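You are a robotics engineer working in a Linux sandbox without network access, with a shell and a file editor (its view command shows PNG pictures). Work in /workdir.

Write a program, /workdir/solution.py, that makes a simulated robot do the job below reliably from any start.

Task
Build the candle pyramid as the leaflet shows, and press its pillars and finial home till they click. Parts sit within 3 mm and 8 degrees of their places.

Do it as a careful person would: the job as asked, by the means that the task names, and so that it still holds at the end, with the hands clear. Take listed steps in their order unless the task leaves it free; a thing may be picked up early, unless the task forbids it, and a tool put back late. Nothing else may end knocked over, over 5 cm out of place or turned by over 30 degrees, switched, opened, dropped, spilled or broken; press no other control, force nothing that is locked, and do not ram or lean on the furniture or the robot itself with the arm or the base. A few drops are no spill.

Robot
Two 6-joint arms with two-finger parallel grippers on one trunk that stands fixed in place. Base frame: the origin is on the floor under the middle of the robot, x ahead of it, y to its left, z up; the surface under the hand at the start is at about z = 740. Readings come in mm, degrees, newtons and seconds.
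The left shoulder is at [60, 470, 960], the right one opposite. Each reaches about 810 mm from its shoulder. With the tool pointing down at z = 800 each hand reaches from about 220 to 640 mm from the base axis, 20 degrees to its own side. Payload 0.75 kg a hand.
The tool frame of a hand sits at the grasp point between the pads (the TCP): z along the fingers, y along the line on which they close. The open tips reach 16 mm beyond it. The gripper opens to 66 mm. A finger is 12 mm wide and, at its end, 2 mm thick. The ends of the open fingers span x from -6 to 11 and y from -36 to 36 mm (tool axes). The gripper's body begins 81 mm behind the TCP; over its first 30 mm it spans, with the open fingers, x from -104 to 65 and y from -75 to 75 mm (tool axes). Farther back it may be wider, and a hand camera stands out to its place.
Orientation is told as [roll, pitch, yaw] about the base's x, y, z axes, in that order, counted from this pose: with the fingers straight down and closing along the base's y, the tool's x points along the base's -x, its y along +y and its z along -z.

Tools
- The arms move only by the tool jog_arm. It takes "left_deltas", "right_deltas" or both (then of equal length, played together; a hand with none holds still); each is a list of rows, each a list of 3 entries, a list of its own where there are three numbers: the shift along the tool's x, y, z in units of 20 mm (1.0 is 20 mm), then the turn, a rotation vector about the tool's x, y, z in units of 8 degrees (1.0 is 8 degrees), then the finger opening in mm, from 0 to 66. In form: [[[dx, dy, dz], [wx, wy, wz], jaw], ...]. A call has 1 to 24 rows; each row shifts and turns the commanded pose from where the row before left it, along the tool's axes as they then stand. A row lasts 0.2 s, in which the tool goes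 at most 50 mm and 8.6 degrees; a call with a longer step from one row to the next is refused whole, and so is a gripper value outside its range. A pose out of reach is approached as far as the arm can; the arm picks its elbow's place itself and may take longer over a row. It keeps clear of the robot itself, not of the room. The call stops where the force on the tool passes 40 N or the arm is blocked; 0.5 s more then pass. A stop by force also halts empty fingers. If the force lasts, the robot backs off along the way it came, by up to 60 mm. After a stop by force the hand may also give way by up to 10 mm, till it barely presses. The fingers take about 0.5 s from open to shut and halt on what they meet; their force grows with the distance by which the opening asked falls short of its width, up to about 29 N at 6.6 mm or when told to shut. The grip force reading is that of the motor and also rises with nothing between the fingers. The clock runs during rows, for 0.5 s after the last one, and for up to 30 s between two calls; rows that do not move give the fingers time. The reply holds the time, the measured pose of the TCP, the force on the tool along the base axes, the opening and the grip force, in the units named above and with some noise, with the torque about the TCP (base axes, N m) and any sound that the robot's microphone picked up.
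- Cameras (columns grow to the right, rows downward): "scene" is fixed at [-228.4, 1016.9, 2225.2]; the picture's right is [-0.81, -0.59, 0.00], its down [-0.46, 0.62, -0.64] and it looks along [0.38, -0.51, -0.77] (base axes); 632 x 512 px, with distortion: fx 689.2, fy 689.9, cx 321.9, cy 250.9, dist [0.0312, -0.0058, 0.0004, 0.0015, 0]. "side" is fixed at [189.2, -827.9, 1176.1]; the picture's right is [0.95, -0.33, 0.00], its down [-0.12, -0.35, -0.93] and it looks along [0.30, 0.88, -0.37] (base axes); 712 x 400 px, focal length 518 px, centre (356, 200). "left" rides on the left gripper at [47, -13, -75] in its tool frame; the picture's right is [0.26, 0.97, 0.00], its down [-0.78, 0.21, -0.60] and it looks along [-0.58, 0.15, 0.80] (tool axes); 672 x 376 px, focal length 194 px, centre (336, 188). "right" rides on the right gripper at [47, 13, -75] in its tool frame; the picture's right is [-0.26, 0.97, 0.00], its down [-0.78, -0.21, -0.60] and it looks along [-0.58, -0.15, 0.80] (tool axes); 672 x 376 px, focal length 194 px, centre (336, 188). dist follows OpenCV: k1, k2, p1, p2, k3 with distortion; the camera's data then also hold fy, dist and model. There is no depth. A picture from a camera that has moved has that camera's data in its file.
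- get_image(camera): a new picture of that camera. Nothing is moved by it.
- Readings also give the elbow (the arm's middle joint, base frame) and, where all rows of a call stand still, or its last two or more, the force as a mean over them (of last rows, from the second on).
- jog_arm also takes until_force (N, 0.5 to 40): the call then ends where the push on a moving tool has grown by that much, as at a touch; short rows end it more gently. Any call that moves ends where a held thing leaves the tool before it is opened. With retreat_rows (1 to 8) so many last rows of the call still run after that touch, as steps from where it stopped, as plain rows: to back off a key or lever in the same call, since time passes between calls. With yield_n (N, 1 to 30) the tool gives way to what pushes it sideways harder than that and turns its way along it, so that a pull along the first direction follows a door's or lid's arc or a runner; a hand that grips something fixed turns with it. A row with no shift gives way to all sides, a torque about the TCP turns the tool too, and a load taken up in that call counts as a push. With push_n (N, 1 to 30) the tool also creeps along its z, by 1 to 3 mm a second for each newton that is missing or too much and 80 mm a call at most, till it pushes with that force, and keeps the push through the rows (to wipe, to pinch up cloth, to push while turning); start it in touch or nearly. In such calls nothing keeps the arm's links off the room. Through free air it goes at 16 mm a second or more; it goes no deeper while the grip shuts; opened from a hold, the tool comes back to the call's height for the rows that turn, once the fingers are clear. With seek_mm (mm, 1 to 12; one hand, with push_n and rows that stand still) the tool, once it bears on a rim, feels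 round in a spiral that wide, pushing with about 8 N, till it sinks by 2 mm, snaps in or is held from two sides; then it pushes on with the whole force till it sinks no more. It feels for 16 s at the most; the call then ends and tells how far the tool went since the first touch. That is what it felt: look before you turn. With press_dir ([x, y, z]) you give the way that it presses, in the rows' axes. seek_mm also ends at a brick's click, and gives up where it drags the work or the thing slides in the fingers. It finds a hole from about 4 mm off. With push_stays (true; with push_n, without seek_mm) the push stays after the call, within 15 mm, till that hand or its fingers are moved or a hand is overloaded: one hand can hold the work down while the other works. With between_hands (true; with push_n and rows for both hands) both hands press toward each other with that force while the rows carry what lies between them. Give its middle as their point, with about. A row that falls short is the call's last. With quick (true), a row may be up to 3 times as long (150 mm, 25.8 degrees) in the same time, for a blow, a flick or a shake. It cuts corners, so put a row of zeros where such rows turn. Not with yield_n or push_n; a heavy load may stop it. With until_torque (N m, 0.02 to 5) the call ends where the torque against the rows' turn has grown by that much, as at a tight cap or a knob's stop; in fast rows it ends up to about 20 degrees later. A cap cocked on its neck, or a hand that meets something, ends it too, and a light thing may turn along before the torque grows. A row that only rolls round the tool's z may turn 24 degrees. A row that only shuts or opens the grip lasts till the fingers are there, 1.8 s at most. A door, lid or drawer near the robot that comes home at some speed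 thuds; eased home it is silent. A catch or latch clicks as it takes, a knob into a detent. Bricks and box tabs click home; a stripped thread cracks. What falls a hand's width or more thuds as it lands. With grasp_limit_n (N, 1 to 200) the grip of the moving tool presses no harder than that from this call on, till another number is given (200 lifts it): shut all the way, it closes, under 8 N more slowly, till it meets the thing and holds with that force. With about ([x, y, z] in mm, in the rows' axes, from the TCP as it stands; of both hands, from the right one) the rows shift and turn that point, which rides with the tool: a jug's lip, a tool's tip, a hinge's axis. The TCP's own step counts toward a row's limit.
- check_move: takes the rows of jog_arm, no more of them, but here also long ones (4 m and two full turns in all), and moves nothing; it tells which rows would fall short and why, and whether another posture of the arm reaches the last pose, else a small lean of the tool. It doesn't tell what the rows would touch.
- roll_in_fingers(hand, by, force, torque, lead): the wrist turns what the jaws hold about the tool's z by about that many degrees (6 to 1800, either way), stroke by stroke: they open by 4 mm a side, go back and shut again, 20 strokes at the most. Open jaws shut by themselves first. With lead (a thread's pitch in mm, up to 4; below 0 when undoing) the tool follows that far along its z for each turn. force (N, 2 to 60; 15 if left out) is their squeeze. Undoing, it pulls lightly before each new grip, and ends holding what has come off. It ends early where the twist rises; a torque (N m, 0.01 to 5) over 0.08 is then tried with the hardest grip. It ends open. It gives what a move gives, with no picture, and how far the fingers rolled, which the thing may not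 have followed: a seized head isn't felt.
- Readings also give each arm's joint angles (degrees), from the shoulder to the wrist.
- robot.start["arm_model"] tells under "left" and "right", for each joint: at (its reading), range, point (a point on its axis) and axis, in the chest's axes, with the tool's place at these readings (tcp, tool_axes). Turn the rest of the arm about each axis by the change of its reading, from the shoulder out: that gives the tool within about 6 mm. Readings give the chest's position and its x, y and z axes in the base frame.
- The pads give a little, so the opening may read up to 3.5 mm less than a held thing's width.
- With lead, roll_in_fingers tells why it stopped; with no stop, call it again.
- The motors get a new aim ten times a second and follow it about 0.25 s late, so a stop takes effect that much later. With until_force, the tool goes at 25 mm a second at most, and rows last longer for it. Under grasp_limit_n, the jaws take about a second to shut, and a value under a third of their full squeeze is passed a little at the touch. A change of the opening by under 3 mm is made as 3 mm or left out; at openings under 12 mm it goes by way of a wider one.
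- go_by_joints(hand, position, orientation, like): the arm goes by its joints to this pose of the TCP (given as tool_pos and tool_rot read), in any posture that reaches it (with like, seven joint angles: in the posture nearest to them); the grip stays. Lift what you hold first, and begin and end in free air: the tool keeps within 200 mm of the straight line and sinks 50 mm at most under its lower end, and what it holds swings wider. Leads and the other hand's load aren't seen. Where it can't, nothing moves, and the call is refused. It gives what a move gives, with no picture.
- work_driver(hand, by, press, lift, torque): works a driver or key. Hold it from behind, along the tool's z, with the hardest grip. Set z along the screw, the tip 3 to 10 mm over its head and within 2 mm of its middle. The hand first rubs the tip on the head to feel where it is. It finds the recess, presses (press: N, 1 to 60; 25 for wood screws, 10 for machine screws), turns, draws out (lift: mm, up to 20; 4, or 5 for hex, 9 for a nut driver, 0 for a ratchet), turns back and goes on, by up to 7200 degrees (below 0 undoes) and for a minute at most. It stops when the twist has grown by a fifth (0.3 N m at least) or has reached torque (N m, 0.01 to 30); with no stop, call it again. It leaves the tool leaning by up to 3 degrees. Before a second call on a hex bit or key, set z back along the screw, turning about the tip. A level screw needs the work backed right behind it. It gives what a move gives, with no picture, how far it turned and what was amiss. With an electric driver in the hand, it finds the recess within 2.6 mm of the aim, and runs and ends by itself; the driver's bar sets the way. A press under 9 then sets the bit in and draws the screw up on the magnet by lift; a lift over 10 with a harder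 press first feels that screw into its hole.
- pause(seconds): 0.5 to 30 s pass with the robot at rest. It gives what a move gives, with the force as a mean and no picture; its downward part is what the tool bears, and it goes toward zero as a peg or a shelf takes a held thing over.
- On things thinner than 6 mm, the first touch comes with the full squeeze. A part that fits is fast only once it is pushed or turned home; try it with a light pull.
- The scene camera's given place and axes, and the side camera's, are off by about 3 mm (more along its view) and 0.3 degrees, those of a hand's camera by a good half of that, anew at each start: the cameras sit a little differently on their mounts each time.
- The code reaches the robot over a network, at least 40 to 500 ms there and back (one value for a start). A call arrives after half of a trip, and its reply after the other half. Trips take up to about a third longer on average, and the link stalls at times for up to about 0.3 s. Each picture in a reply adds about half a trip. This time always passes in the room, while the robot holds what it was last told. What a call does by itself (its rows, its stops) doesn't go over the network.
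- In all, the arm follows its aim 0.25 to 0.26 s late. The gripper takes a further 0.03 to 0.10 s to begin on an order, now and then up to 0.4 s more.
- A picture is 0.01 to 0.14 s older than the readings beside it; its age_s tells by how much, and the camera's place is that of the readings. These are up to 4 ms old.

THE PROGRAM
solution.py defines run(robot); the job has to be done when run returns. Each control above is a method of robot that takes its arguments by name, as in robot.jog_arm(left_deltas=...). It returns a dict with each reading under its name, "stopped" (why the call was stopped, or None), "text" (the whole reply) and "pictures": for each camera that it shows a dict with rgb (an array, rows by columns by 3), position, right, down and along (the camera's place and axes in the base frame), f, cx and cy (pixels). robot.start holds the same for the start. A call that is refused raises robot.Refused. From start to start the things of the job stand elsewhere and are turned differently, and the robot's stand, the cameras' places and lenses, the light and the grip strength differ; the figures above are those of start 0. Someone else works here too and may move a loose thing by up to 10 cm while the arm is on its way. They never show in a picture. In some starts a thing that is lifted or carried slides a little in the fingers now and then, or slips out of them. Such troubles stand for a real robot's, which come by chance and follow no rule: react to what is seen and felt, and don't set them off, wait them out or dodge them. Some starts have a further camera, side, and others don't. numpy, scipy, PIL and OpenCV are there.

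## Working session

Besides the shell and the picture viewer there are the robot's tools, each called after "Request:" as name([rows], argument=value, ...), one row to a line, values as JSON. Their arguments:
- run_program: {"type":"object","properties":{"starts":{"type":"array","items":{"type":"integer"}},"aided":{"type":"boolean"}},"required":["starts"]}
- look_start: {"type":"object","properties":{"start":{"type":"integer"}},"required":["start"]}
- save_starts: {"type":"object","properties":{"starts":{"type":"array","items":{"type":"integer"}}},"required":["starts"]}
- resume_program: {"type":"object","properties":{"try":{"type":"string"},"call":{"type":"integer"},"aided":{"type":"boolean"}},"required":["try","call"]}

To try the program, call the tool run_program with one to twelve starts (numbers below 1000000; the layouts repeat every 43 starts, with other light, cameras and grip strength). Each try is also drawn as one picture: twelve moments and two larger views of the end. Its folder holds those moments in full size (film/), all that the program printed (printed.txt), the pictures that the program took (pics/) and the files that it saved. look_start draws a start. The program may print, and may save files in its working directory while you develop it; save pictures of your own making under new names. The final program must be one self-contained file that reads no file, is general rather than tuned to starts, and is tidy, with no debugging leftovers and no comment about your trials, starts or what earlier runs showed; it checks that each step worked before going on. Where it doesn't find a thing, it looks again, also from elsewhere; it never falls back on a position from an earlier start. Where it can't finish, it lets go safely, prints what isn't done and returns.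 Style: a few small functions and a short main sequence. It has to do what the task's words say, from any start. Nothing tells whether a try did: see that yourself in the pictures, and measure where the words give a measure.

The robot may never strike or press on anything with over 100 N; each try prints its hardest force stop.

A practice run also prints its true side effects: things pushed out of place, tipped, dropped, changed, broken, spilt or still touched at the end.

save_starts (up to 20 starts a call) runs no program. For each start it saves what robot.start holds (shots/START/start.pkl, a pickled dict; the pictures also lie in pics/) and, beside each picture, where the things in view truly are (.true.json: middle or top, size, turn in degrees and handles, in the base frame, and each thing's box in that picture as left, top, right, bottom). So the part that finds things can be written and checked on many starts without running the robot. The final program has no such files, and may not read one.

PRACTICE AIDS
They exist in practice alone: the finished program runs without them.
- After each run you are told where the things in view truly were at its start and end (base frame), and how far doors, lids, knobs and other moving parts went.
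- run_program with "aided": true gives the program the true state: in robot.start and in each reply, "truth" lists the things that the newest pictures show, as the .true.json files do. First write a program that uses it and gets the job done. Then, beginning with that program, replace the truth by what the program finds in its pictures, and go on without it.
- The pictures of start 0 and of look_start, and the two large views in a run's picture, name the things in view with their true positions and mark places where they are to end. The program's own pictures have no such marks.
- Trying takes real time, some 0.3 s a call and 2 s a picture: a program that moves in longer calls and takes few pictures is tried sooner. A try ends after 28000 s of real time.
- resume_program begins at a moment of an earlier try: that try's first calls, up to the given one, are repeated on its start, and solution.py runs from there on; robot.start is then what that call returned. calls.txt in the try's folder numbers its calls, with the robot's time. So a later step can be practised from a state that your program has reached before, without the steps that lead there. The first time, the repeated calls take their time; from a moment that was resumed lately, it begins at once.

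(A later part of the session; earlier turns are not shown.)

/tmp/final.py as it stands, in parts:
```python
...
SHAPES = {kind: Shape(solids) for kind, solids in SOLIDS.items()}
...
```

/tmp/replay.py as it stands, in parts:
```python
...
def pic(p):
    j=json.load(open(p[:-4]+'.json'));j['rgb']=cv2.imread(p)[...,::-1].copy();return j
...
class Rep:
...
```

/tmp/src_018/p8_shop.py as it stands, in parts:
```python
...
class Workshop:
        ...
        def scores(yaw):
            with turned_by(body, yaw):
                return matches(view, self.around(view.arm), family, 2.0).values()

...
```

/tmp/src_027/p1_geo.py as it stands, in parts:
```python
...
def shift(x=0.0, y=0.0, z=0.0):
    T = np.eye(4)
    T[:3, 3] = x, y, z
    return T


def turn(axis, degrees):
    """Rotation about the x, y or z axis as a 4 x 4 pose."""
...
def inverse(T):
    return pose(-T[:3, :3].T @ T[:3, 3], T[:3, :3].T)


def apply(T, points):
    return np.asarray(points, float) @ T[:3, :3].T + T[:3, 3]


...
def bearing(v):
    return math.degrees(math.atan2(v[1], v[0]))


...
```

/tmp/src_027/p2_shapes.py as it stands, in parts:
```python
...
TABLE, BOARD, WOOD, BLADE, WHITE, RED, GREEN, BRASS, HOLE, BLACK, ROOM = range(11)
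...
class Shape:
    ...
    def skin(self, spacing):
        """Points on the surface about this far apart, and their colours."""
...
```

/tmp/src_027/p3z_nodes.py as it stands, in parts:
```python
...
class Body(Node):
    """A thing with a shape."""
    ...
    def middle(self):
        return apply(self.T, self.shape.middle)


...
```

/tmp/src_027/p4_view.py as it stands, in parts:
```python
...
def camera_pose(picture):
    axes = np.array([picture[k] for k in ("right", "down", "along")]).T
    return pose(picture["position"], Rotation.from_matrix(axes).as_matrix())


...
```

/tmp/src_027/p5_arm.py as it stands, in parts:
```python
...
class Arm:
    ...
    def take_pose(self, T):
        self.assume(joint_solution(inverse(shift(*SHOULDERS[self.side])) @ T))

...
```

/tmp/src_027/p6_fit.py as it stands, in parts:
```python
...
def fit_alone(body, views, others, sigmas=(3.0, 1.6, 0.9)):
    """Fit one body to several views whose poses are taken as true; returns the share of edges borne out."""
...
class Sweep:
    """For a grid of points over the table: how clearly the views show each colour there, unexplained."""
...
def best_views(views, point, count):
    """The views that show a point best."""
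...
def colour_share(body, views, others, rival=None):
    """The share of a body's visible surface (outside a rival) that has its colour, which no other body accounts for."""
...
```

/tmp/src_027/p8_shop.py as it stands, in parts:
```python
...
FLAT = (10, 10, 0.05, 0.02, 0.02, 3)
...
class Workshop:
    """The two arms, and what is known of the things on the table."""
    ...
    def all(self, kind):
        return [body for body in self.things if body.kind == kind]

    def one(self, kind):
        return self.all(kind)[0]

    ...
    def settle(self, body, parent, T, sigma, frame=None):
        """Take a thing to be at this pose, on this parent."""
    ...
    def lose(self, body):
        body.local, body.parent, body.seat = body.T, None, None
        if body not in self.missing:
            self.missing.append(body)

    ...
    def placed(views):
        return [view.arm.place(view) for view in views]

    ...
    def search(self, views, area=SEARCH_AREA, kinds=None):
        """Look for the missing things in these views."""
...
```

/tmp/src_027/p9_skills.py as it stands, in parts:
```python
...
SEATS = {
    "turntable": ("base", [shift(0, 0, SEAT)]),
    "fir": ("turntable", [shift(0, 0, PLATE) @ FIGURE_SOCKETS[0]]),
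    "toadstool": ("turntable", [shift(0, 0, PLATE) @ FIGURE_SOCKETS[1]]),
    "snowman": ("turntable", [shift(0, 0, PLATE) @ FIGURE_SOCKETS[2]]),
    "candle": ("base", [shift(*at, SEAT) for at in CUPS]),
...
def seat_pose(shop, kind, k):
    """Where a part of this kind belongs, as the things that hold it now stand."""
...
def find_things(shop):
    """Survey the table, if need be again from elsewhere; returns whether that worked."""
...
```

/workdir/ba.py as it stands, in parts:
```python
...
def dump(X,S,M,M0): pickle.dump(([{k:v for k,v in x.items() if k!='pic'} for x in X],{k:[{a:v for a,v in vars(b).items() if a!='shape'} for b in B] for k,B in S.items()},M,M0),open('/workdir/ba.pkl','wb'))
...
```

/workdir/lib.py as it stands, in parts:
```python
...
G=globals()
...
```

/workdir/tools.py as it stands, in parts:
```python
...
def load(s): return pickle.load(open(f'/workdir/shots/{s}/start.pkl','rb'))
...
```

```bash
cd /workdir; cat src/p6_fit.py; grep -n "yoke" src/p3_parts.txt src/p2_shapes.py src/p4_view.py src/p3z_nodes.py
```

```text
# ---------------------------------------------------------------- fitting the model to pictures

def shape_errors(body, points, eye, camera):
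    """The covariance of the error in a body's step that comes from its shape being a little unlike the model's.

    Distance and tilt toward the camera suffer most. Each look at a part in the camera's own hand would repeat
    that error, so such a look tells little more than where in the picture the part's foot is.
    """
    own, radius = body.parent is camera.parent and not body.kind.endswith("finger"), body.shape.radius
    foot = apply(body.T, UP * body.shape.low[:, 2].min())
    pivot = points[np.argsort(np.linalg.norm(points - foot, axis=1))[:6 if own else None]].mean(0)
    distance, along = np.linalg.norm(pivot - eye), np.outer(unit(pivot - eye), unit(pivot - eye))
    error = 0.08 + 0.0006 * distance + 0.001 * radius
    doubt = 1.2 if own else 0.2 if isinstance(body.lineage()[-1], Body) else 0.5
    C = np.zeros((6, 6))
    C[:3, :3] = error ** 2 * np.eye(3) + (doubt * distance / radius) ** 2 * along
    C[3:, 3:] = np.degrees(1 / radius) ** 2 * (error ** 2 * np.eye(3) + (3 * doubt) ** 2 * (np.eye(3) - along))
    M = lever(body.middle - pivot)
    return M @ C @ M.T


def normal_equations(J, miss, trust, sigma, errors):
    """Information on a body's step from its edges, capped by what its shape's errors allow."""
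    weight = trust / np.maximum(sigma, 0.9) ** 2
    H, g = (J.T * weight) @ J, (J.T * weight) @ miss
    cap = np.linalg.inv(np.eye(6) + H @ errors)
    return cap @ H, cap @ g


def usable_edges(view, bodies, wanted):
    """The wanted bodies' edges; of the fingers only the ends, whose shape is known well."""
    edges = Edges(view, bodies, [bodies.index(body) for body in wanted])
    for body in wanted:
        if body.kind.endswith("finger"):
            edges.keep((edges.body != bodies.index(body)) | (apply(inverse(body.T), edges.points)[:, 2] > -22))
    return edges


def refine(belief, view, camera, bodies, wanted):
    """Correct all estimated poses till the wanted bodies' edges match the view."""
    total, H = np.zeros(len(belief.P)), 0 * belief.P
    for shrink in (1.0, 0.45, 0.2, 0.09, 0.04):
        view.T = camera.T
        edges = usable_edges(view, bodies, wanted)
        sigma, groups = np.zeros(len(edges.uv)), []
        for i in np.unique(edges.body):
            body, rows = bodies[i], edges.body == i
            G = belief.sensitivity(body, body.middle) - belief.sensitivity(camera, body.middle)
            J = edges.jacobian(view, body.middle)[rows]
            sigma[rows] = np.clip(1.3 * shrink * np.sqrt((J @ (G @ belief.P @ G.T) * J).sum(1).mean()), 0.8, 16)
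            groups.append((rows, G, J, shape_errors(body, edges.points[rows], view.T[:3, 3], camera)))
        if not groups:
            return
        offset, strength = edges.evidence(view, np.maximum(sigma / 3, 1))
        step = np.zeros(len(total))
        for narrow in (1.0, 0.8, 0.65, 0.5):
            H, g = 0 * belief.P, 0 * total
            for rows, G, J, errors in groups:
                width = np.maximum(narrow * sigma[rows], 0.7)
                miss, trust = soft_match(offset[rows], strength[rows], J @ (G @ step), width)
                A, b = normal_equations(J, miss, trust, width, errors)
                H, g = H + G.T @ A @ G, g + G.T @ b
            step += np.linalg.solve(np.eye(len(g)) + belief.P @ H, belief.P @ g - total - step)
        belief.correct(step)
        total += step
        if sigma.max() < 1.2 and shrink < 1:
            break
    P = np.linalg.solve(np.eye(len(H)) + belief.P @ H, belief.P)
    belief.P, view.T = (P + P.T) / 2, camera.T


def matches(view, bodies, wanted, sigma=0.8):
    """For each wanted body: how many edge points should be visible, and the share that the view bears out."""
    edges = usable_edges(view, bodies, wanted)
    if not len(edges.uv):
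        return {body: (0, 0.0) for body in wanted}
    trust = soft_match(*edges.evidence(view), np.zeros(len(edges.uv)), sigma)[1]
    rows = {body: edges.body == bodies.index(body) for body in wanted}
    return {body: (own.sum(), trust[own].sum() / max(own.sum(), 1)) for body, own in rows.items()}


def fit_alone(body, views, others, sigmas=(3.0, 1.6, 0.9)):
    """Fit one body to several views whose poses are taken as true; returns the share of edges borne out."""
    prior = np.diag(1 / np.array([3, 3, 1.5, 5, 5, 7]) ** 2)
    for sigma in sigmas:
        edges = [(Edges(view, [body] + others + view.hand, [0]), view) for view in views]
        parts = [(*e.evidence(view), e.jacobian(view, body.middle)) for e, view in edges if len(e.uv)]
        if not parts:
            return 0.0
        offset, strength, J = (np.concatenate(column) for column in zip(*parts))
        step = np.zeros(6)
        for width in np.geomspace(sigma, max(sigma / 2, 0.7), 5):
            miss, trust = soft_match(offset, strength, J @ step, width)
            step += np.linalg.solve((J.T * trust) @ J + prior, (J.T * trust) @ miss - prior @ step)
        body.local = nudged(body.local @ shift(*body.shape.middle), step) @ shift(*-body.shape.middle)
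    return trust.sum() / (len(trust) + 10)


# ---------------------------------------------------------------- searching the table

SUPPORTS = {"left board": 8.0, "right board": 8.0, "base": DISC}
CELL, LEVEL = 4.0, 7.0
SEARCH_AREA = (200, 740, -660, 640)
RESTS = {
    "base": [UP], "left board": [UP], "right board": [UP], "leaflet": [UP],
    "turntable": [UP, (0.38, 0, 0.92)], "hub": [UP, (0.25, 0, 0.97)], "yoke": [UP],
    "fir": [UP, (1, 0, -0.14)], "toadstool": [UP, (1, 0, 0.21)], "snowman": [UP, (1, 0, -0.1)],
    "finial": [UP, (1, 0, 0)], "candle": [UP, (1, 0, 0)], "pillar": [(1, 0, 0)], "spindle": [(1, 0, 0.09)],
    "vane": [(0.16, 0.99, 0), (0, 0.83, -0.55), (0.16, -0.99, 0.02), (0, -0.9, 0.4), (-0.12, -0.68, 0.72)],
}
PERIODS = {"base": 180, "turntable": 120, "hub": 60}
TWINS = {"vane": shift(0, 0, 21) @ turn("x", 180), "finial": shift(0, 0, 44) @ turn("x", 180),
         "candle": shift(0, 0, 67) @ turn("x", 180), "pillar": shift(0, 0, 127) @ turn("x", 180)}
GOOD_FIT = 0.45
SQUARED = ("left board", "right board", "leaflet")


def floor_heights(bodies, xy):
    """The height of the table, a board or the base's disc at these places."""
    heights = np.full(len(xy), TABLE_Z)
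    for body in bodies:
        if body.kind in SUPPORTS:
            T, (normals, offsets) = body.T, body.shape.planes[0]
            over = ((xy - T[:2, 3]) @ T[:2, :2] @ normals[2:, :2].T < offsets[2:]).all(1)
            heights[over] = TABLE_Z + SUPPORTS[body.kind]
    return heights


def resting_poses(kind, step=10):
    """The poses in which a thing may rest on the plane z = 0, with its middle over the origin."""
    shape, poses = SHAPES[kind], []
    for up in RESTS[kind]:
        T = pose(np.zeros(3), Rotation.align_vectors([UP], [up])[0].as_matrix())
        T = shift(*-apply(T, shape.middle)[:2], -apply(T, shape.vertices)[:, 2].min()) @ T
        upright = np.array_equal(up, UP)
        yaws = range(-15, 16, 3) if kind in SQUARED else [0] if upright and kind != "yoke" else range(0, 360, step)
        poses += [turn("z", yaw) @ T for yaw in yaws]
    return poses


class Sweep:
    """For a grid of points over the table: how clearly the views show each colour there, unexplained."""

    def __init__(self, views, bodies, area=SEARCH_AREA, levels=9):
        self.xy = np.moveaxis(np.mgrid[area[0]:area[1]:CELL, area[2]:area[3]:CELL], 0, -1)
        self.size = self.xy.shape[:2]
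        self.allowed = np.ones(self.size, bool)
        self.floor = floor_heights(bodies, self.xy.reshape(-1, 2))
        ground = np.c_[self.xy.reshape(-1, 2), self.floor].astype(np.float32)
        self.news, weights = np.zeros((levels, len(ground), BLACK + 1), np.float32), np.full((levels, len(ground)), 0.3)
        for view in views:
            fit, painted = COLOUR_FIT[view.code.ravel()], view.paint(bodies).reshape(-1, 1)
            expected = np.maximum(np.take_along_axis(fit, painted, 1), (painted == WOOD) * fit[:, BLADE:BLADE + 1])
            news, free = fit - expected, (view.paint(view.hand).ravel() == TABLE) & (painted[:, 0] <= WOOD)
            news[:, TABLE] = expected[:, 0]
            for level in range(levels):
                points = apply(inverse(view.T), ground + UP * LEVEL * (level + 0.5))
                uv = view.pixels(points)
                seen = np.flatnonzero(view.inside(uv) & (points[:, 2] > 20))
                pixel = np.round(uv[seen]).astype(int) @ [1, view.size[0]]
                weight = free[pixel] * np.minimum(300 ** 2 / (points[seen] ** 2).sum(1), 1.5)
                self.news[level, seen] += news[pixel] * weight[:, None].astype(np.float32)
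                weights[level, seen] += weight
        self.news /= weights[..., None]

    def erase(self, body):
        """Take the evidence around a body as explained."""
        cells = np.round((apply(body.T, body.shape.skin(CELL)[0])[:, :2] - self.xy[0, 0]) / CELL).astype(int)
        taken = np.zeros(self.size, np.uint8)
        taken[tuple(np.clip(cells, 0, np.array(self.size) - 1).T)] = 1
        self.news[:, cv2.dilate(taken, np.ones((3, 3))).ravel() > 0, TABLE + 1:] = 0

    def locate(self, lost, views, others):
        """A lost thing as the views bear it out, or None. Each round tries the next likeliest spots."""
        kind, shape, tried = lost.kind, lost.shape, []
        for count in (4, 8, 6, 6, 6, 6, 6):
            guesses = [T for T in self.guesses(kind, count) if not any(alike(kind, T, other) for other in tried)]
            tried += guesses
            body, score = best_fit(kind, guesses + [lost.T] * (count == 4), views, others)
            if score > 0.3 and kind in TWINS:
                body, score = better_twin(body, score, views, others)
            if score > (0.3 if kind in SUPPORTS else GOOD_FIT):
                self.erase(body)
                return body
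            for T in tried if count > 4 else ():
                self.allowed &= np.linalg.norm(self.xy - apply(T, shape.middle)[:2], axis=-1) > 12 + shape.radius / 4
        return None

    def table_outline(self):
        """The convex outline of the area in which the views show the table and the known bodies."""
        known = cv2.blur(self.news[0, :, TABLE].reshape(self.size), (5, 5)) > 0.55
        _, labels, stats, _ = cv2.connectedComponentsWithStats(known.astype(np.uint8))
        return cv2.convexHull(self.xy[labels == 1 + stats[1:, cv2.CC_STAT_AREA].argmax()].astype(np.float32))[:, 0]

    def guesses(self, kind, count):
        """The best few resting poses of a thing, with its middle over an allowed cell."""
        shape = SHAPES[kind]
        points, colours = shape.skin(shape.radius / 9)
        used, colours = np.unique(colours, return_inverse=True)
        news = self.news[..., used].reshape(len(self.news), *self.size, -1)
        width = int(min(np.median(np.ptp(shape.vertices, axis=0)), 60) / CELL) | 1
        around = np.array([cv2.blur(np.maximum(level, 0), (2 * width + 1,) * 2) for level in news])
        news = news - 0.6 * around.reshape(news.shape)
        news[:, [0, -1]] = news[:, :, [0, -1]] = 0
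        news = news.reshape(len(news), -1, len(used))
        window = (int(shape.radius / CELL) | 1,) * 2
        main = cv2.blur(news[..., np.bincount(colours).argmax()].max(0).reshape(self.size), window) * self.allowed
        cells = np.argsort((0.6 * cv2.dilate(main, np.ones(window)) - main - 10 * self.allowed).ravel())[:1500]
        found = []
        for T in resting_poses(kind):
            at = apply(T, points)
            pick = np.flatnonzero(at[:, 2] < LEVEL * len(news))
            pick = pick[::len(pick) // 90 + 1]
            spots = np.stack(np.divmod(cells, self.size[1]), -1)[:, None] + np.round(at[pick, :2] / CELL).astype(int)
            index = np.clip(spots, 0, np.array(self.size) - 1) @ [self.size[1], 1]
            score = news[(at[pick, 2] / LEVEL).astype(int), index, colours[pick]].mean(1)
            found += [(score[k], cells[k], T) for k in np.argsort(-score)[:count * 4]]
        best = []
        for _, cell, T in sorted(found, key=lambda guess: -guess[0])[:300]:
            T = shift(*self.xy.reshape(-1, 2)[cell], self.floor[cell]) @ T
            if len(best) < count and not any(alike(kind, T, other) for other in best):
                best.append(T)
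        return best


def depth_inside(outline, xy):
    """How far points lie inside a convex outline."""
    inward = unit(np.roll(outline, -1, 0) - outline)[:, ::-1] * [-1, 1]
    return (xy @ inward.T - (inward * outline).sum(1)).min(-1)


def alike(kind, A, B):
    """Whether two poses of a thing are so close that a fit would bring them together."""
    shape = SHAPES[kind]
    apart = np.linalg.norm(apply(A, shape.middle) - apply(B, shape.middle))
    axes = (0, 2) if kind == "vane" else (2,)
    return apart < 8 + shape.radius / 4 and all(angle_between(A[:3, k], B[:3, k]) < 28 for k in axes)


def best_views(views, point, count):
    """The views that show a point best."""
    def worth(view):
        around = view.project(point + 12 * np.vstack([np.eye(3), -np.eye(3)]))
        free = view.inside(around, 4) & (view.cast(around, view.hand)[1] < 0)
        return free.mean() / np.linalg.norm(point - view.T[:3, 3]) * (apply(inverse(view.T), point)[2] > 0)
    ranked = sorted(((worth(view), k) for k, view in enumerate(views)), reverse=True)
    return [views[k] for value, k in ranked[:count] if value > 0.3 * ranked[0][0]]


def colour_share(body, views, others, rival=None):
    """The share of a body's visible surface (outside a rival) that has its colour, which no other body accounts for."""
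    points = apply(body.T, body.shape.skin(body.shape.radius / (25 if rival else 10))[0])
    if rival:
        points = points[rival.shape.gaps(apply(inverse(rival.T), points)) > 2.5]
    total, count = 0.0, 5
    for view in views:
        uv = view.project(points)
        uv = uv[view.inside(uv)]
        _, owner, colour, _ = view.cast(uv, [body] + others + view.hand)
        uv, colour = uv[owner == 0], colour[owner == 0]
        total += (view.agreement(uv, colour) - 0.7 * view.agreement(uv, view.cast(uv, others)[2])).sum()
        count += len(uv)
    return total / count


def best_yaw(body, views):
    """The turn about its own axis at which a body's cups, sockets or slots show best."""
    points, colours = body.shape.skin(2.5)
    detail = colours != np.bincount(colours).argmax()

    def shown(yaw):
        at = apply(body.T @ turn("z", yaw), points[detail])
        return sum(view.agreement(view.project(at), colours[detail]).sum() for view in views)
    return max(range(-PERIODS[body.kind] // 2, PERIODS[body.kind] // 2, 3), key=shown)


def best_fit(kind, guesses, views, others):
    """Fit each guessed pose to the views; returns the best body and its score."""
    best = (None, -1.0)
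    for T in guesses:
        body = Body(kind, T)
        chosen = best_views(views, body.middle, 4)
        score = fit_alone(body, chosen, others)
        if kind in PERIODS:
            body.local = body.local @ turn("z", best_yaw(body, chosen))
            score = fit_alone(body, chosen, others)
        score = math.sqrt(score * max(colour_share(body, chosen, others), 0))
        if kind not in SQUARED and apply(body.T, body.shape.vertices)[:, 2].min() < TABLE_Z - 8:
            score = 0.0
        best = max(best, (body, score), key=lambda fit: fit[1])
    return best


def better_twin(body, score, views, others, margin=0.0):
    """A fitted body and its score, or the same the other way round where the views favour that."""
    twin, twin_score = best_fit(body.kind, [body.T @ TWINS[body.kind]], views, others)
    chosen = best_views(views, body.middle, 4)
    gain = twin_score - score + colour_share(twin, chosen, others, body) - colour_share(body, chosen, others, twin)
    log("  twin", body.kind, round(score, 2), round(twin_score, 2), round(gain, 2))  #dev
    return (twin, twin_score) if gain > margin else (body, score)
src/p3_parts.txt:35:    "yoke": block(RED, -60, 60, -8~, 8~, 0.9~, 9.8~)
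```

```bash
cd /workdir; sed -n 33,37p src/p3_parts.txt; python3 /tmp/pp.py 028_start501 285 313 0.9 3; awk 'NR>=285 && NR<=316' runs/028_start501/calls.txt | tr '\n' ';'
```

```text
    "spindle": rod(BRASS, 0, 110, 2.6~) + rod(RED, 108~, 120, 7.2~) + rod(RED, 120.1~, 121.7~, 13.8~)
    + turned(BRASS, (121, 3.7), (135, 3.7), (137, 2)),
    "yoke": block(RED, -60, 60, -8~, 8~, 0.9~, 9.8~)
    + copies(socket(WOOD, 0, 10, 11.9~, 4.2~), [shift(*at) for at in PILLAR_SOCKETS]) + socket(WOOD, 0, 10, 12.1~, 3.1~),
    "hub": rod(WOOD, 0, 18.1, 27.1) + rod(WOOD, 18, 28.1, 2.9) + copies(block(HOLE, -5, 5, -2.5, 2.5, 18.9, 19), SLOTS),
285 325_right.png [379. -60. 964.] [ 0.63  0.47 -0.62]
292 332_right.png [377. -62. 984.] [ 0.63  0.47 -0.62]
295 336_left.png [513. 290. 861.] [ 0.83  0.13 -0.55]
297 338_left.png [518. 290. 842.] [ 0.82  0.13 -0.55]
301 342_left.png [522. 290. 860.] [ 0.83  0.13 -0.55]
307 348_left.png [455. 318. 939.] [ 0.22 -0.58 -0.78]
309 350_left.png [376. 185. 991.] [ 0.46 -0.07 -0.88]
311 353_left.png [276.  86. 981.] [ 0.73  0.19 -0.66]
285 517.3 s get_image;286 519.3 s jog_arm;287 520.8 s jog_arm;288 522.8 s jog_arm;289 524.3 s jog_arm;290 525.8 s jog_arm;291 527.3 s jog_arm;292 527.7 s get_image;293 532.2 s jog_arm;294 535.3 s jog_arm;295 535.8 s get_image;296 538.5 s jog_arm;297 538.9 s get_image;298 541.5 s jog_arm;299 543.1 s jog_arm;300 544.8 s jog_arm;301 545.2 s get_image;302 550.5 s jog_arm;303 551.8 s jog_arm;304 553.3 s jog_arm;305 555.0 s jog_arm;306 557.6 s jog_arm;307 558.0 s get_image;308 561.4 s jog_arm;309 561.8 s get_image;310 565.8 s jog_arm;311 566.1 s get_image;312 573.3 s jog_arm;313 576.4 s jog_arm;314 576.8 s get_image;315 580.2 s jog_arm;316 580.6 s get_image;
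```

View /workdir/v/a.png

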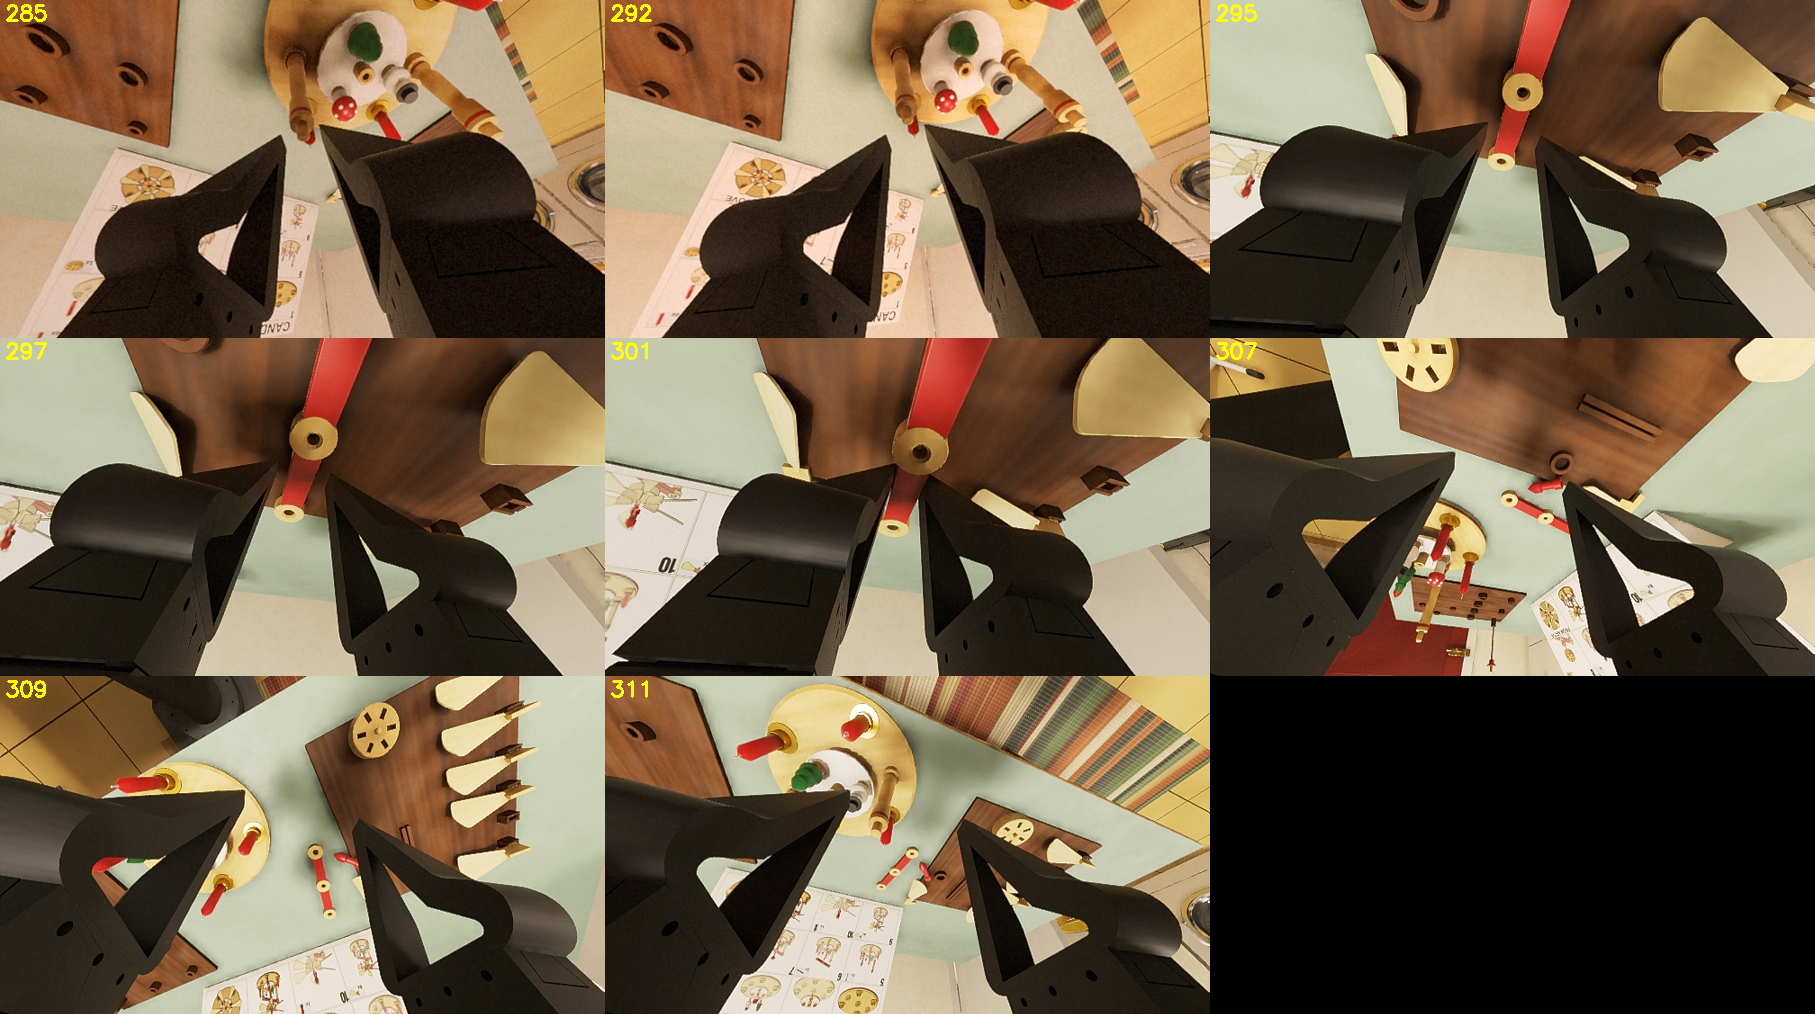

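```bash
cd /tmp; cat replay.py; ls /workdir/runs/028_start501; head -c 600 /workdir/runs/028_start501/pics/350_left.json
```

```text
"""replay a run of the built file from its pictures (readings are rebuilt from the next picture of that hand)"""
import sys;sys.path.insert(0,'/workdir');sys.path.insert(0,'/tmp')
import lib
from lib import *
from pp import calls
import glob
def pic(p):
    j=json.load(open(p[:-4]+'.json'));j['rgb']=cv2.imread(p)[...,::-1].copy();return j
class Stop(Exception): pass
class Rep:
    Refused=KeyboardInterrupt
    def __init__(s,run,last):
        s.C=calls(run);s.n=0;s.last=last;d=f'/workdir/runs/{run}/pics/';s.kinds={int(l.split()[0]):l.split()[3] for l in open(f'/workdir/runs/{run}/calls.txt')}
        s.mount={h:pose((47,sg*13,-75),Rotation.from_matrix(np.array([(-.26*sg,.97,0),(-.78,-.21*sg,-.6),(-.58,-.15*sg,.8)]).T).as_matrix()) for h,sg in (('left',-1),('right',1))}
        s.start={'pictures':{h:pic(d+f'000_{h}.png') for h in s.mount}};s.q={};s.cmd={}
        for h in s.mount:
            T=camera_pose(s.start['pictures'][h])@inverse(s.mount[h]);s.start.update(s.rd(h,T,66));s.q[h]=joint_solution(inverse(shift(*SHOULDERS[h]))@T);s.cmd[h]=joint_frames(s.q[h]+friction_band(s.q[h])[0])[-1]
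    def rd(s,h,T,w): return {h+'_tool_pos':T[:3,3],h+'_tool_rot':Rotation.from_matrix(T[:3,:3]*[-1,1,-1]).as_euler('xyz',degrees=True),h+'_width':w,h+'_contact_force':[0,0,0],'stopped':None,'text':''}
    def tick(s,k):
        s.n+=1
        if s.n>s.last or s.kinds[s.n]!=k: raise Stop(s.n,k,s.kinds[s.n])
    def jog_arm(s,**k):
        s.tick('jog_arm');h=list(k)[0][:-7];q=s.q[h]
        for d,w,o in k[h+'_deltas']:
            s.cmd[h]=s.cmd[h]@nudged(np.eye(4),np.r_[np.array(d)*20,np.array(w)*8])
            u=joint_solution(s.cmd[h]);mid,half=friction_band(u-friction_band(u)[0]);q=np.clip(q,u-mid-half,u-mid+half)
        T=shift(*SHOULDERS[h])@joint_frames(q)[-1]
        if s.n+1 in s.C and h in s.C[s.n+1]:
            T2=camera_pose(pic(s.C[s.n+1]))@inverse(s.mount[h]);e=step_between(T,T2)
            if np.linalg.norm(e)>12: print('  !! off',s.n,e)
            T=T2;q=joint_solution(inverse(shift(*SHOULDERS[h]))@T)
        s.q[h]=q;a=[a for a in s.shop.arms if a.side==h][0]
        return s.rd(h,T,o if o else a.grip.width-1)
    def get_image(s,camera):
        while s.kinds[s.n+1]!='get_image': s.n+=1;print('  (skip)')
        s.tick('get_image');return {'pictures':{camera:pic(s.C[s.n])}}
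def replay(run,last,keep=None):
    R=Rep(run,last);lib.G['log']=lambda *a:print(R.n,*a) if not keep or any(k in str(a) for k in keep) else None
    shop=R.shop=Workshop(R)
    try: find_things(shop);build(shop)
    except Stop as e: print('stop',e)
    return shop,R
if __name__=='__main__': replay(sys.argv[1],int(sys.argv[2]),sys.argv[3].split(',') if len(sys.argv)>3 else None)
calls.txt
film
film.png
pics
printed.txt
solution.py
{"position": [376.5, 185.3, 990.8], "right": [0.4677, 0.8653, 0.1802], "down": [0.7538, -0.4969, 0.43], "along": [0.4616, -0.0653, -0.8847], "f": 194.2, "cx": 336.0, "cy": 188.0, "age_s": 0.053}
```

```bash
cd /tmp; export OMP_NUM_THREADS=1 OPENBLAS_NUM_THREADS=1; time timeout 400 python3 replay.py 028_start501 313 "STEP,found,TROUBLE,twin" 2>&1 | cut -c1-150 | tail -70
```

```text
25 found base [546.  36. 755.] [-0. -0.  1.]
25 found turntable [ 348. -168.  760.] [-0.01  0.01  1.  ]
25 found hub [385. 297. 763.] [ 0.   -0.01  1.  ]
25   twin vane 0.68 0.61 -1.35
25 found vane [623. 225. 752.] [ 0.   -0.96  0.27]
25 found fir [ 617. -105.  768.] [0. 0. 1.]
25 found toadstool [ 588. -272.  772.] [0.01 0.02 1.  ]
25 found snowman [ 508. -280.  774.] [-0.    0.03  1.  ]
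25   twin finial 0.68 0.55 -0.41
25 found finial [532. 196. 748.] [1.   0.   0.01]
25 STEP the base
  !! off 34 [-15.46   0.1   23.47   0.58   0.68   0.45]
stop (35, 'jog_arm', 'get_image')
real	0m18.107s
user	0m17.712s
sys	0m0.272s
```

```bash
cd /tmp; export OMP_NUM_THREADS=1 OPENBLAS_NUM_THREADS=1; cat > t100.py <<'E'
from replay import *
import pickle
R=Rep('028_start501',25);lib.G['log']=lambda *a:None
shop=R.shop=Workshop(R);R.last=26;find_things(shop)
base=shop.one('base');shop.settle(base,None,shift(402,34,740)@turn('z',-61),FLAT);base.seat=0
for kind in ('turntable','fir','toadstool','snowman','candle','pillar'):
    for k,p in enumerate(shop.all(kind)):
        shop.settle(p,shop.one(SEATS[kind][0]),seat_pose(shop,kind,k)@turn('z',170*(kind=='turntable')+61*(kind=='turntable')),(.3,.3,.3,1,1,3));p.seat=k
shop.lose(shop.one('yoke'))
for a in shop.arms:a.robot=None
pickle.dump((shop,R.mount,R.C),open('/tmp/s501.pkl','wb'))
E
python3 t100.py; cat > t101.py <<'E'
from replay import *
import pickle
shop,mount,C=pickle.load(open('/tmp/s501.pkl','rb'))
lib.G['log']=print
class Rb:
    def get_image(s,camera): return {'pictures':{camera:s.p}}
rb=Rb()
def look(c):
    arm=[a for a in shop.arms if a.side in C[c]][0];rb.p=pic(C[c]);arm.robot=rb
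    arm.reading=camera_pose(rb.p)@inverse(arm.mounts[0]);arm.width=66
    for f,sg in zip(arm.fingers,(1,-1)): f.local=shift(0,sg*33)
    arm.take_pose(arm.reading);return shop.look(arm)
_bf=lib.best_fit
def bf(kind,guesses,views,others):
    for T in guesses:
        body=Body(kind,T);ch=best_views(views,body.middle,4);sc=fit_alone(body,ch,others)
        print('   guess',apply(T,body.shape.middle).round(),round(bearing(T[:3,0])),'->',body.middle.round(),round(bearing(body.T[:3,0])),'edges %.2f colour %.2f'%(sc,colour_share(body,ch,others)))
    return _bf(kind,guesses,views,others)
if __name__=='__main__':
    views=[look(c) for c in (307,309,311)]
    for v in views: print({b.kind:(int(n),round(s,2)) for b,(n,s) in v.scores.items()})
    lib.G['best_fit']=bf
    shop.search(views,(320,720,0,400))
    print([ (b.kind,b.middle.round()) for b in shop.all('leaflet')],shop.one('leaflet').T)
E
time python3 t101.py
```

```text
{'base': (229, 0.73), 'turntable': (84, 0.69), 'hub': (217, 0.77), 'vane': (88, 0.77), 'snowman': (28, 0.62), 'finial': (41, 0.02), 'candle': (35, 0.68), 'pillar': (0, 0.0), 'left board': (233, 0.75), 'finger': (79, 0.54), 'other finger': (86, 0.7)}
{'base': (424, 0.7), 'turntable': (26, 0.67), 'hub': (227, 0.75), 'vane': (19, 0.85), 'fir': (0, 0.0), 'toadstool': (0, 0.0), 'snowman': (0, 0.0), 'finial': (37, 0.05), 'candle': (47, 0.52), 'pillar': (0, 0.0), 'left board': (379, 0.73), 'finger': (79, 0.43), 'other finger': (86, 0.34)}
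{'base': (543, 0.64), 'turntable': (142, 0.67), 'hub': (122, 0.76), 'fir': (45, 0.78), 'toadstool': (0, 0.0), 'snowman': (40, 0.79), 'right board': (186, 0.48), 'candle': (28, 0.66), 'pillar': (115, 0.63), 'left board': (290, 0.64), 'finger': (78, 0.36), 'other finger': (79, 0.56)}
   guess [416.   4. 762.] 80 -> [415.   7. 761.] 81 edges 0.05 colour -0.33
   guess [452.   0. 762.] 170 -> [456.  -3. 761.] 166 edges 0.05 colour -0.45
   guess [696.   0. 745.] 20 -> [705.  -5. 749.] 20 edges 0.06 colour -0.66
   guess [388.  12. 762.] 50 -> [386.   9. 762.] 46 edges 0.07 colour -0.34
   guess [568. 308. 761.] 0 -> [571. 306. 757.] -1 edges 0.08 colour -0.57
   guess [648. 140. 745.] 170 -> [645. 140. 744.] 170 edges 0.16 colour -0.02
   guess [456. 396. 753.] 170 -> [455. 394. 752.] 174 edges 0.09 colour -0.40
   guess [356.  36. 762.] -10 -> [355.  35. 762.] -10 edges 0.19 colour -0.13
   guess [356. 396. 745.] -170 -> [353. 396. 745.] -167 edges 0.12 colour -0.52
   guess [576. 396. 753.] 180 -> [570. 395. 751.] -180 edges 0.08 colour -0.47
   guess [524. 396. 753.] 10 -> [522. 395. 753.] 4 edges 0.06 colour -0.43
   guess [484. 396. 753.] 170 -> [484. 396. 752.] -179 edges 0.10 colour -0.46
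   guess [716. 396. 745.] 110 -> [716. 396. 745.] 110 edges 0.00 colour -0.64
   guess [356.   0. 762.] -130 -> [358.  -1. 762.] -130 edges 0.01 colour -0.49
   guess [552. 164. 745.] -20 -> [565. 156. 745.] -13 edges 0.52 colour 0.81
   guess [408. 396. 753.] 170 -> [407. 396. 756.] 176 edges 0.04 colour -0.46
   guess [424.  40. 762.] -80 -> [421.  40. 762.] -82 edges 0.18 colour -0.09
   guess [452.  32. 762.] -30 -> [450.  32. 761.] -33 edges 0.10 colour -0.35
found yoke [565. 156. 745.] [-0.    0.05  1.  ]
[('leaflet', array([776.,  10., 874.]))] [[  1.     0.04   0.01 701.59]
 [ -0.04   1.     0.    12.39]
 [ -0.01  -0.     1.   745.71]
 [  0.     0.     0.     1.  ]]
real	0m6.203s
user	0m6.064s
sys	0m0.136s
```

```bash
cd /tmp; export OMP_NUM_THREADS=1 OPENBLAS_NUM_THREADS=1; sed -n 1,95p /workdir/src/p4_view.py | cut -c1-200; cat > t102.py <<'E'
from t101 import *
views=[look(c) for c in (307,309,311)]
sw=Sweep(shop.placed(views),shop.bodies,(320,720,0,400))
shape=SHAPES['yoke'];points,colours=shape.skin(shape.radius/9);print(len(points),np.bincount(colours),RED,WOOD,shape.radius,np.ptp(shape.vertices,axis=0))
ims=[]
for lv in (0,1,2):
    ims.append(np.hstack([cv2.resize(np.clip(128+127*sw.news[lv,:,c].reshape(sw.size),0,255).astype(np.uint8),None,fx=4,fy=4,interpolation=cv2.INTER_NEAREST) for c in (RED,WOOD,TABLE)]))
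cv2.imwrite('/workdir/v/a.png',np.vstack(ims[:2]))
E
python3 t102.py
```

```text
# ---------------------------------------------------------------- pictures

SAMPLE_GAP = 2.5
LIT_TABLE = np.array([175, 185, 162])
TABLE_MIDDLE, TABLE_REACH = (510, 0), (280, 660)
SEARCH = np.arange(-8.0, 8.1, 0.5)


def colour_features(rgb):
    r, g, b = np.moveaxis(np.log(rgb + 10.0), -1, 0)
    return np.stack([(r + g + b) / 3, r - g, b - g], -1)


def colour_table():
    """For 64 levels of red, green and blue: how well each colour class explains them (0 to 1)."""
    features = colour_features(np.moveaxis(np.mgrid[2:256:4, 2:256:4, 2:256:4], 0, -1).reshape(-1, 3))
    fit = np.zeros((len(features), BLACK + 1), np.float32)
    for colour, mean, root in COLOURS:
        z = (features - mean) @ np.array(root)
        fit[:, colour] += abs(np.linalg.det(root)) * (1 + (z * z).sum(1) / 6) ** -4.5
    return (fit / (fit.max(1, keepdims=True) + 0.01)) ** 0.7


def lenient_table():
    """The colour table for the two sides of an edge: wood may shine, and holes and the room may have any colour."""
    fit = np.c_[COLOUR_FIT, np.full(len(COLOUR_FIT), 0.55, np.float32)]
    fit[:, HOLE] = np.maximum(fit[:, HOLE], 0.5)
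    for colour, like, share in ((BLADE, WHITE, 0.6), (WOOD, BLADE, 0.7), (ROOM, TABLE, 1)):
        fit[:, colour] = np.maximum(fit[:, colour], share * fit[:, like])
    return fit


def table_gain(pictures):
    """The colour gain that gives the lit table, which fills most of the work area, its usual colour."""
    spots, samples = np.mgrid[280:680:6, -600:600:6, TABLE_Z:TABLE_Z + 1].reshape(3, -1).T, []
    for view in map(View, pictures):
        uv = view.project(spots)
        u, v = uv[view.inside(uv) & (np.linalg.norm(spots - view.T[:3, 3], axis=1) < 450)].astype(int).T
        samples.append(view.rgb[v, u])
    rgb = np.vstack(samples)
    rgb = rgb[colour_features(rgb)[:, 0] > 4.5]
    chroma = colour_features(rgb)[:, 1:]
    table = rgb[np.linalg.norm(chroma - np.median(chroma, 0), axis=1) < 0.08]
    low, high = np.percentile(table.sum(1), (50, 85))
    return LIT_TABLE / np.median(table[(table.sum(1) >= low) & (table.sum(1) <= high)], 0)


def camera_pose(picture):
    axes = np.array([picture[k] for k in ("right", "down", "along")]).T
    return pose(picture["position"], Rotation.from_matrix(axes).as_matrix())


class View:
    """One picture of a hand camera, and the camera's pose."""

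    def __init__(self, picture, gain=1.0):
        self.rgb = picture["rgb"].astype(np.float32) * np.float32(gain)
        self.f, self.centre = picture["f"], np.array([picture["cx"], picture["cy"]]) - PIXEL_OFFSET
        self.size = np.array(self.rgb.shape[1::-1])
        self.T = camera_pose(picture)
        level = np.minimum(cv2.GaussianBlur(self.rgb, (0, 0), 0.6), 255).astype(np.int32) // 4
        self.code = (level[..., 0] * 64 + level[..., 1]) * 64 + level[..., 2]

    def pixels(self, points):
        """Pixels of points in the camera's frame."""
        return self.centre + self.f * points[..., :2] / np.maximum(points[..., 2:], 1.0)

    def project(self, points):
        return self.pixels(apply(inverse(self.T), points))

    def rays(self, uv):
        return np.c_[(uv - self.centre) / self.f, np.ones(len(uv))] @ self.T[:3, :3].T

    def inside(self, uv, margin=2):
        return ((uv > margin) & (uv < self.size - 1 - margin)).all(-1)

    def agreement(self, uv, colour, lenient=False):
        """How well the pixels at uv show these colours (0 to 1)."""
        u, v = (np.clip(uv[..., k] + 0.5, 0, self.size[k] - 1).astype(int) for k in (0, 1))
        return (LENIENT_FIT if lenient else COLOUR_FIT)[self.code[v, u], colour]

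    def cast(self, uv, bodies):
        """What the model shows at these pixels: depth, body index (-1: none), colour and normal."""
        rays = self.rays(uv)
        depth = np.where(rays[:, 2] < -0.01, (TABLE_Z - 0.3 - self.T[2, 3]) / np.minimum(rays[:, 2], -0.01), 1e5)
        owner, colour, normal = np.full(len(uv), -1), np.full(len(uv), TABLE), np.tile(UP, (len(uv), 1))
        for i, body in enumerate(bodies):
            corners = apply(inverse(self.T) @ body.T, body.shape.corners)
            box = self.pixels(corners)
            low, high = box.min(1), box.max(1)
            behind = corners[..., 2].min(1) < 1
            low[behind], high[behind] = -1e9, 1e9
            near = np.flatnonzero(((uv > low.min(0)) & (uv < high.max(0))).all(1))
            if not len(near):
                continue
91 [ 0  0 24  0  0 67] 5 2 78.11291831280168 [155.9   24.3   10.05]
```

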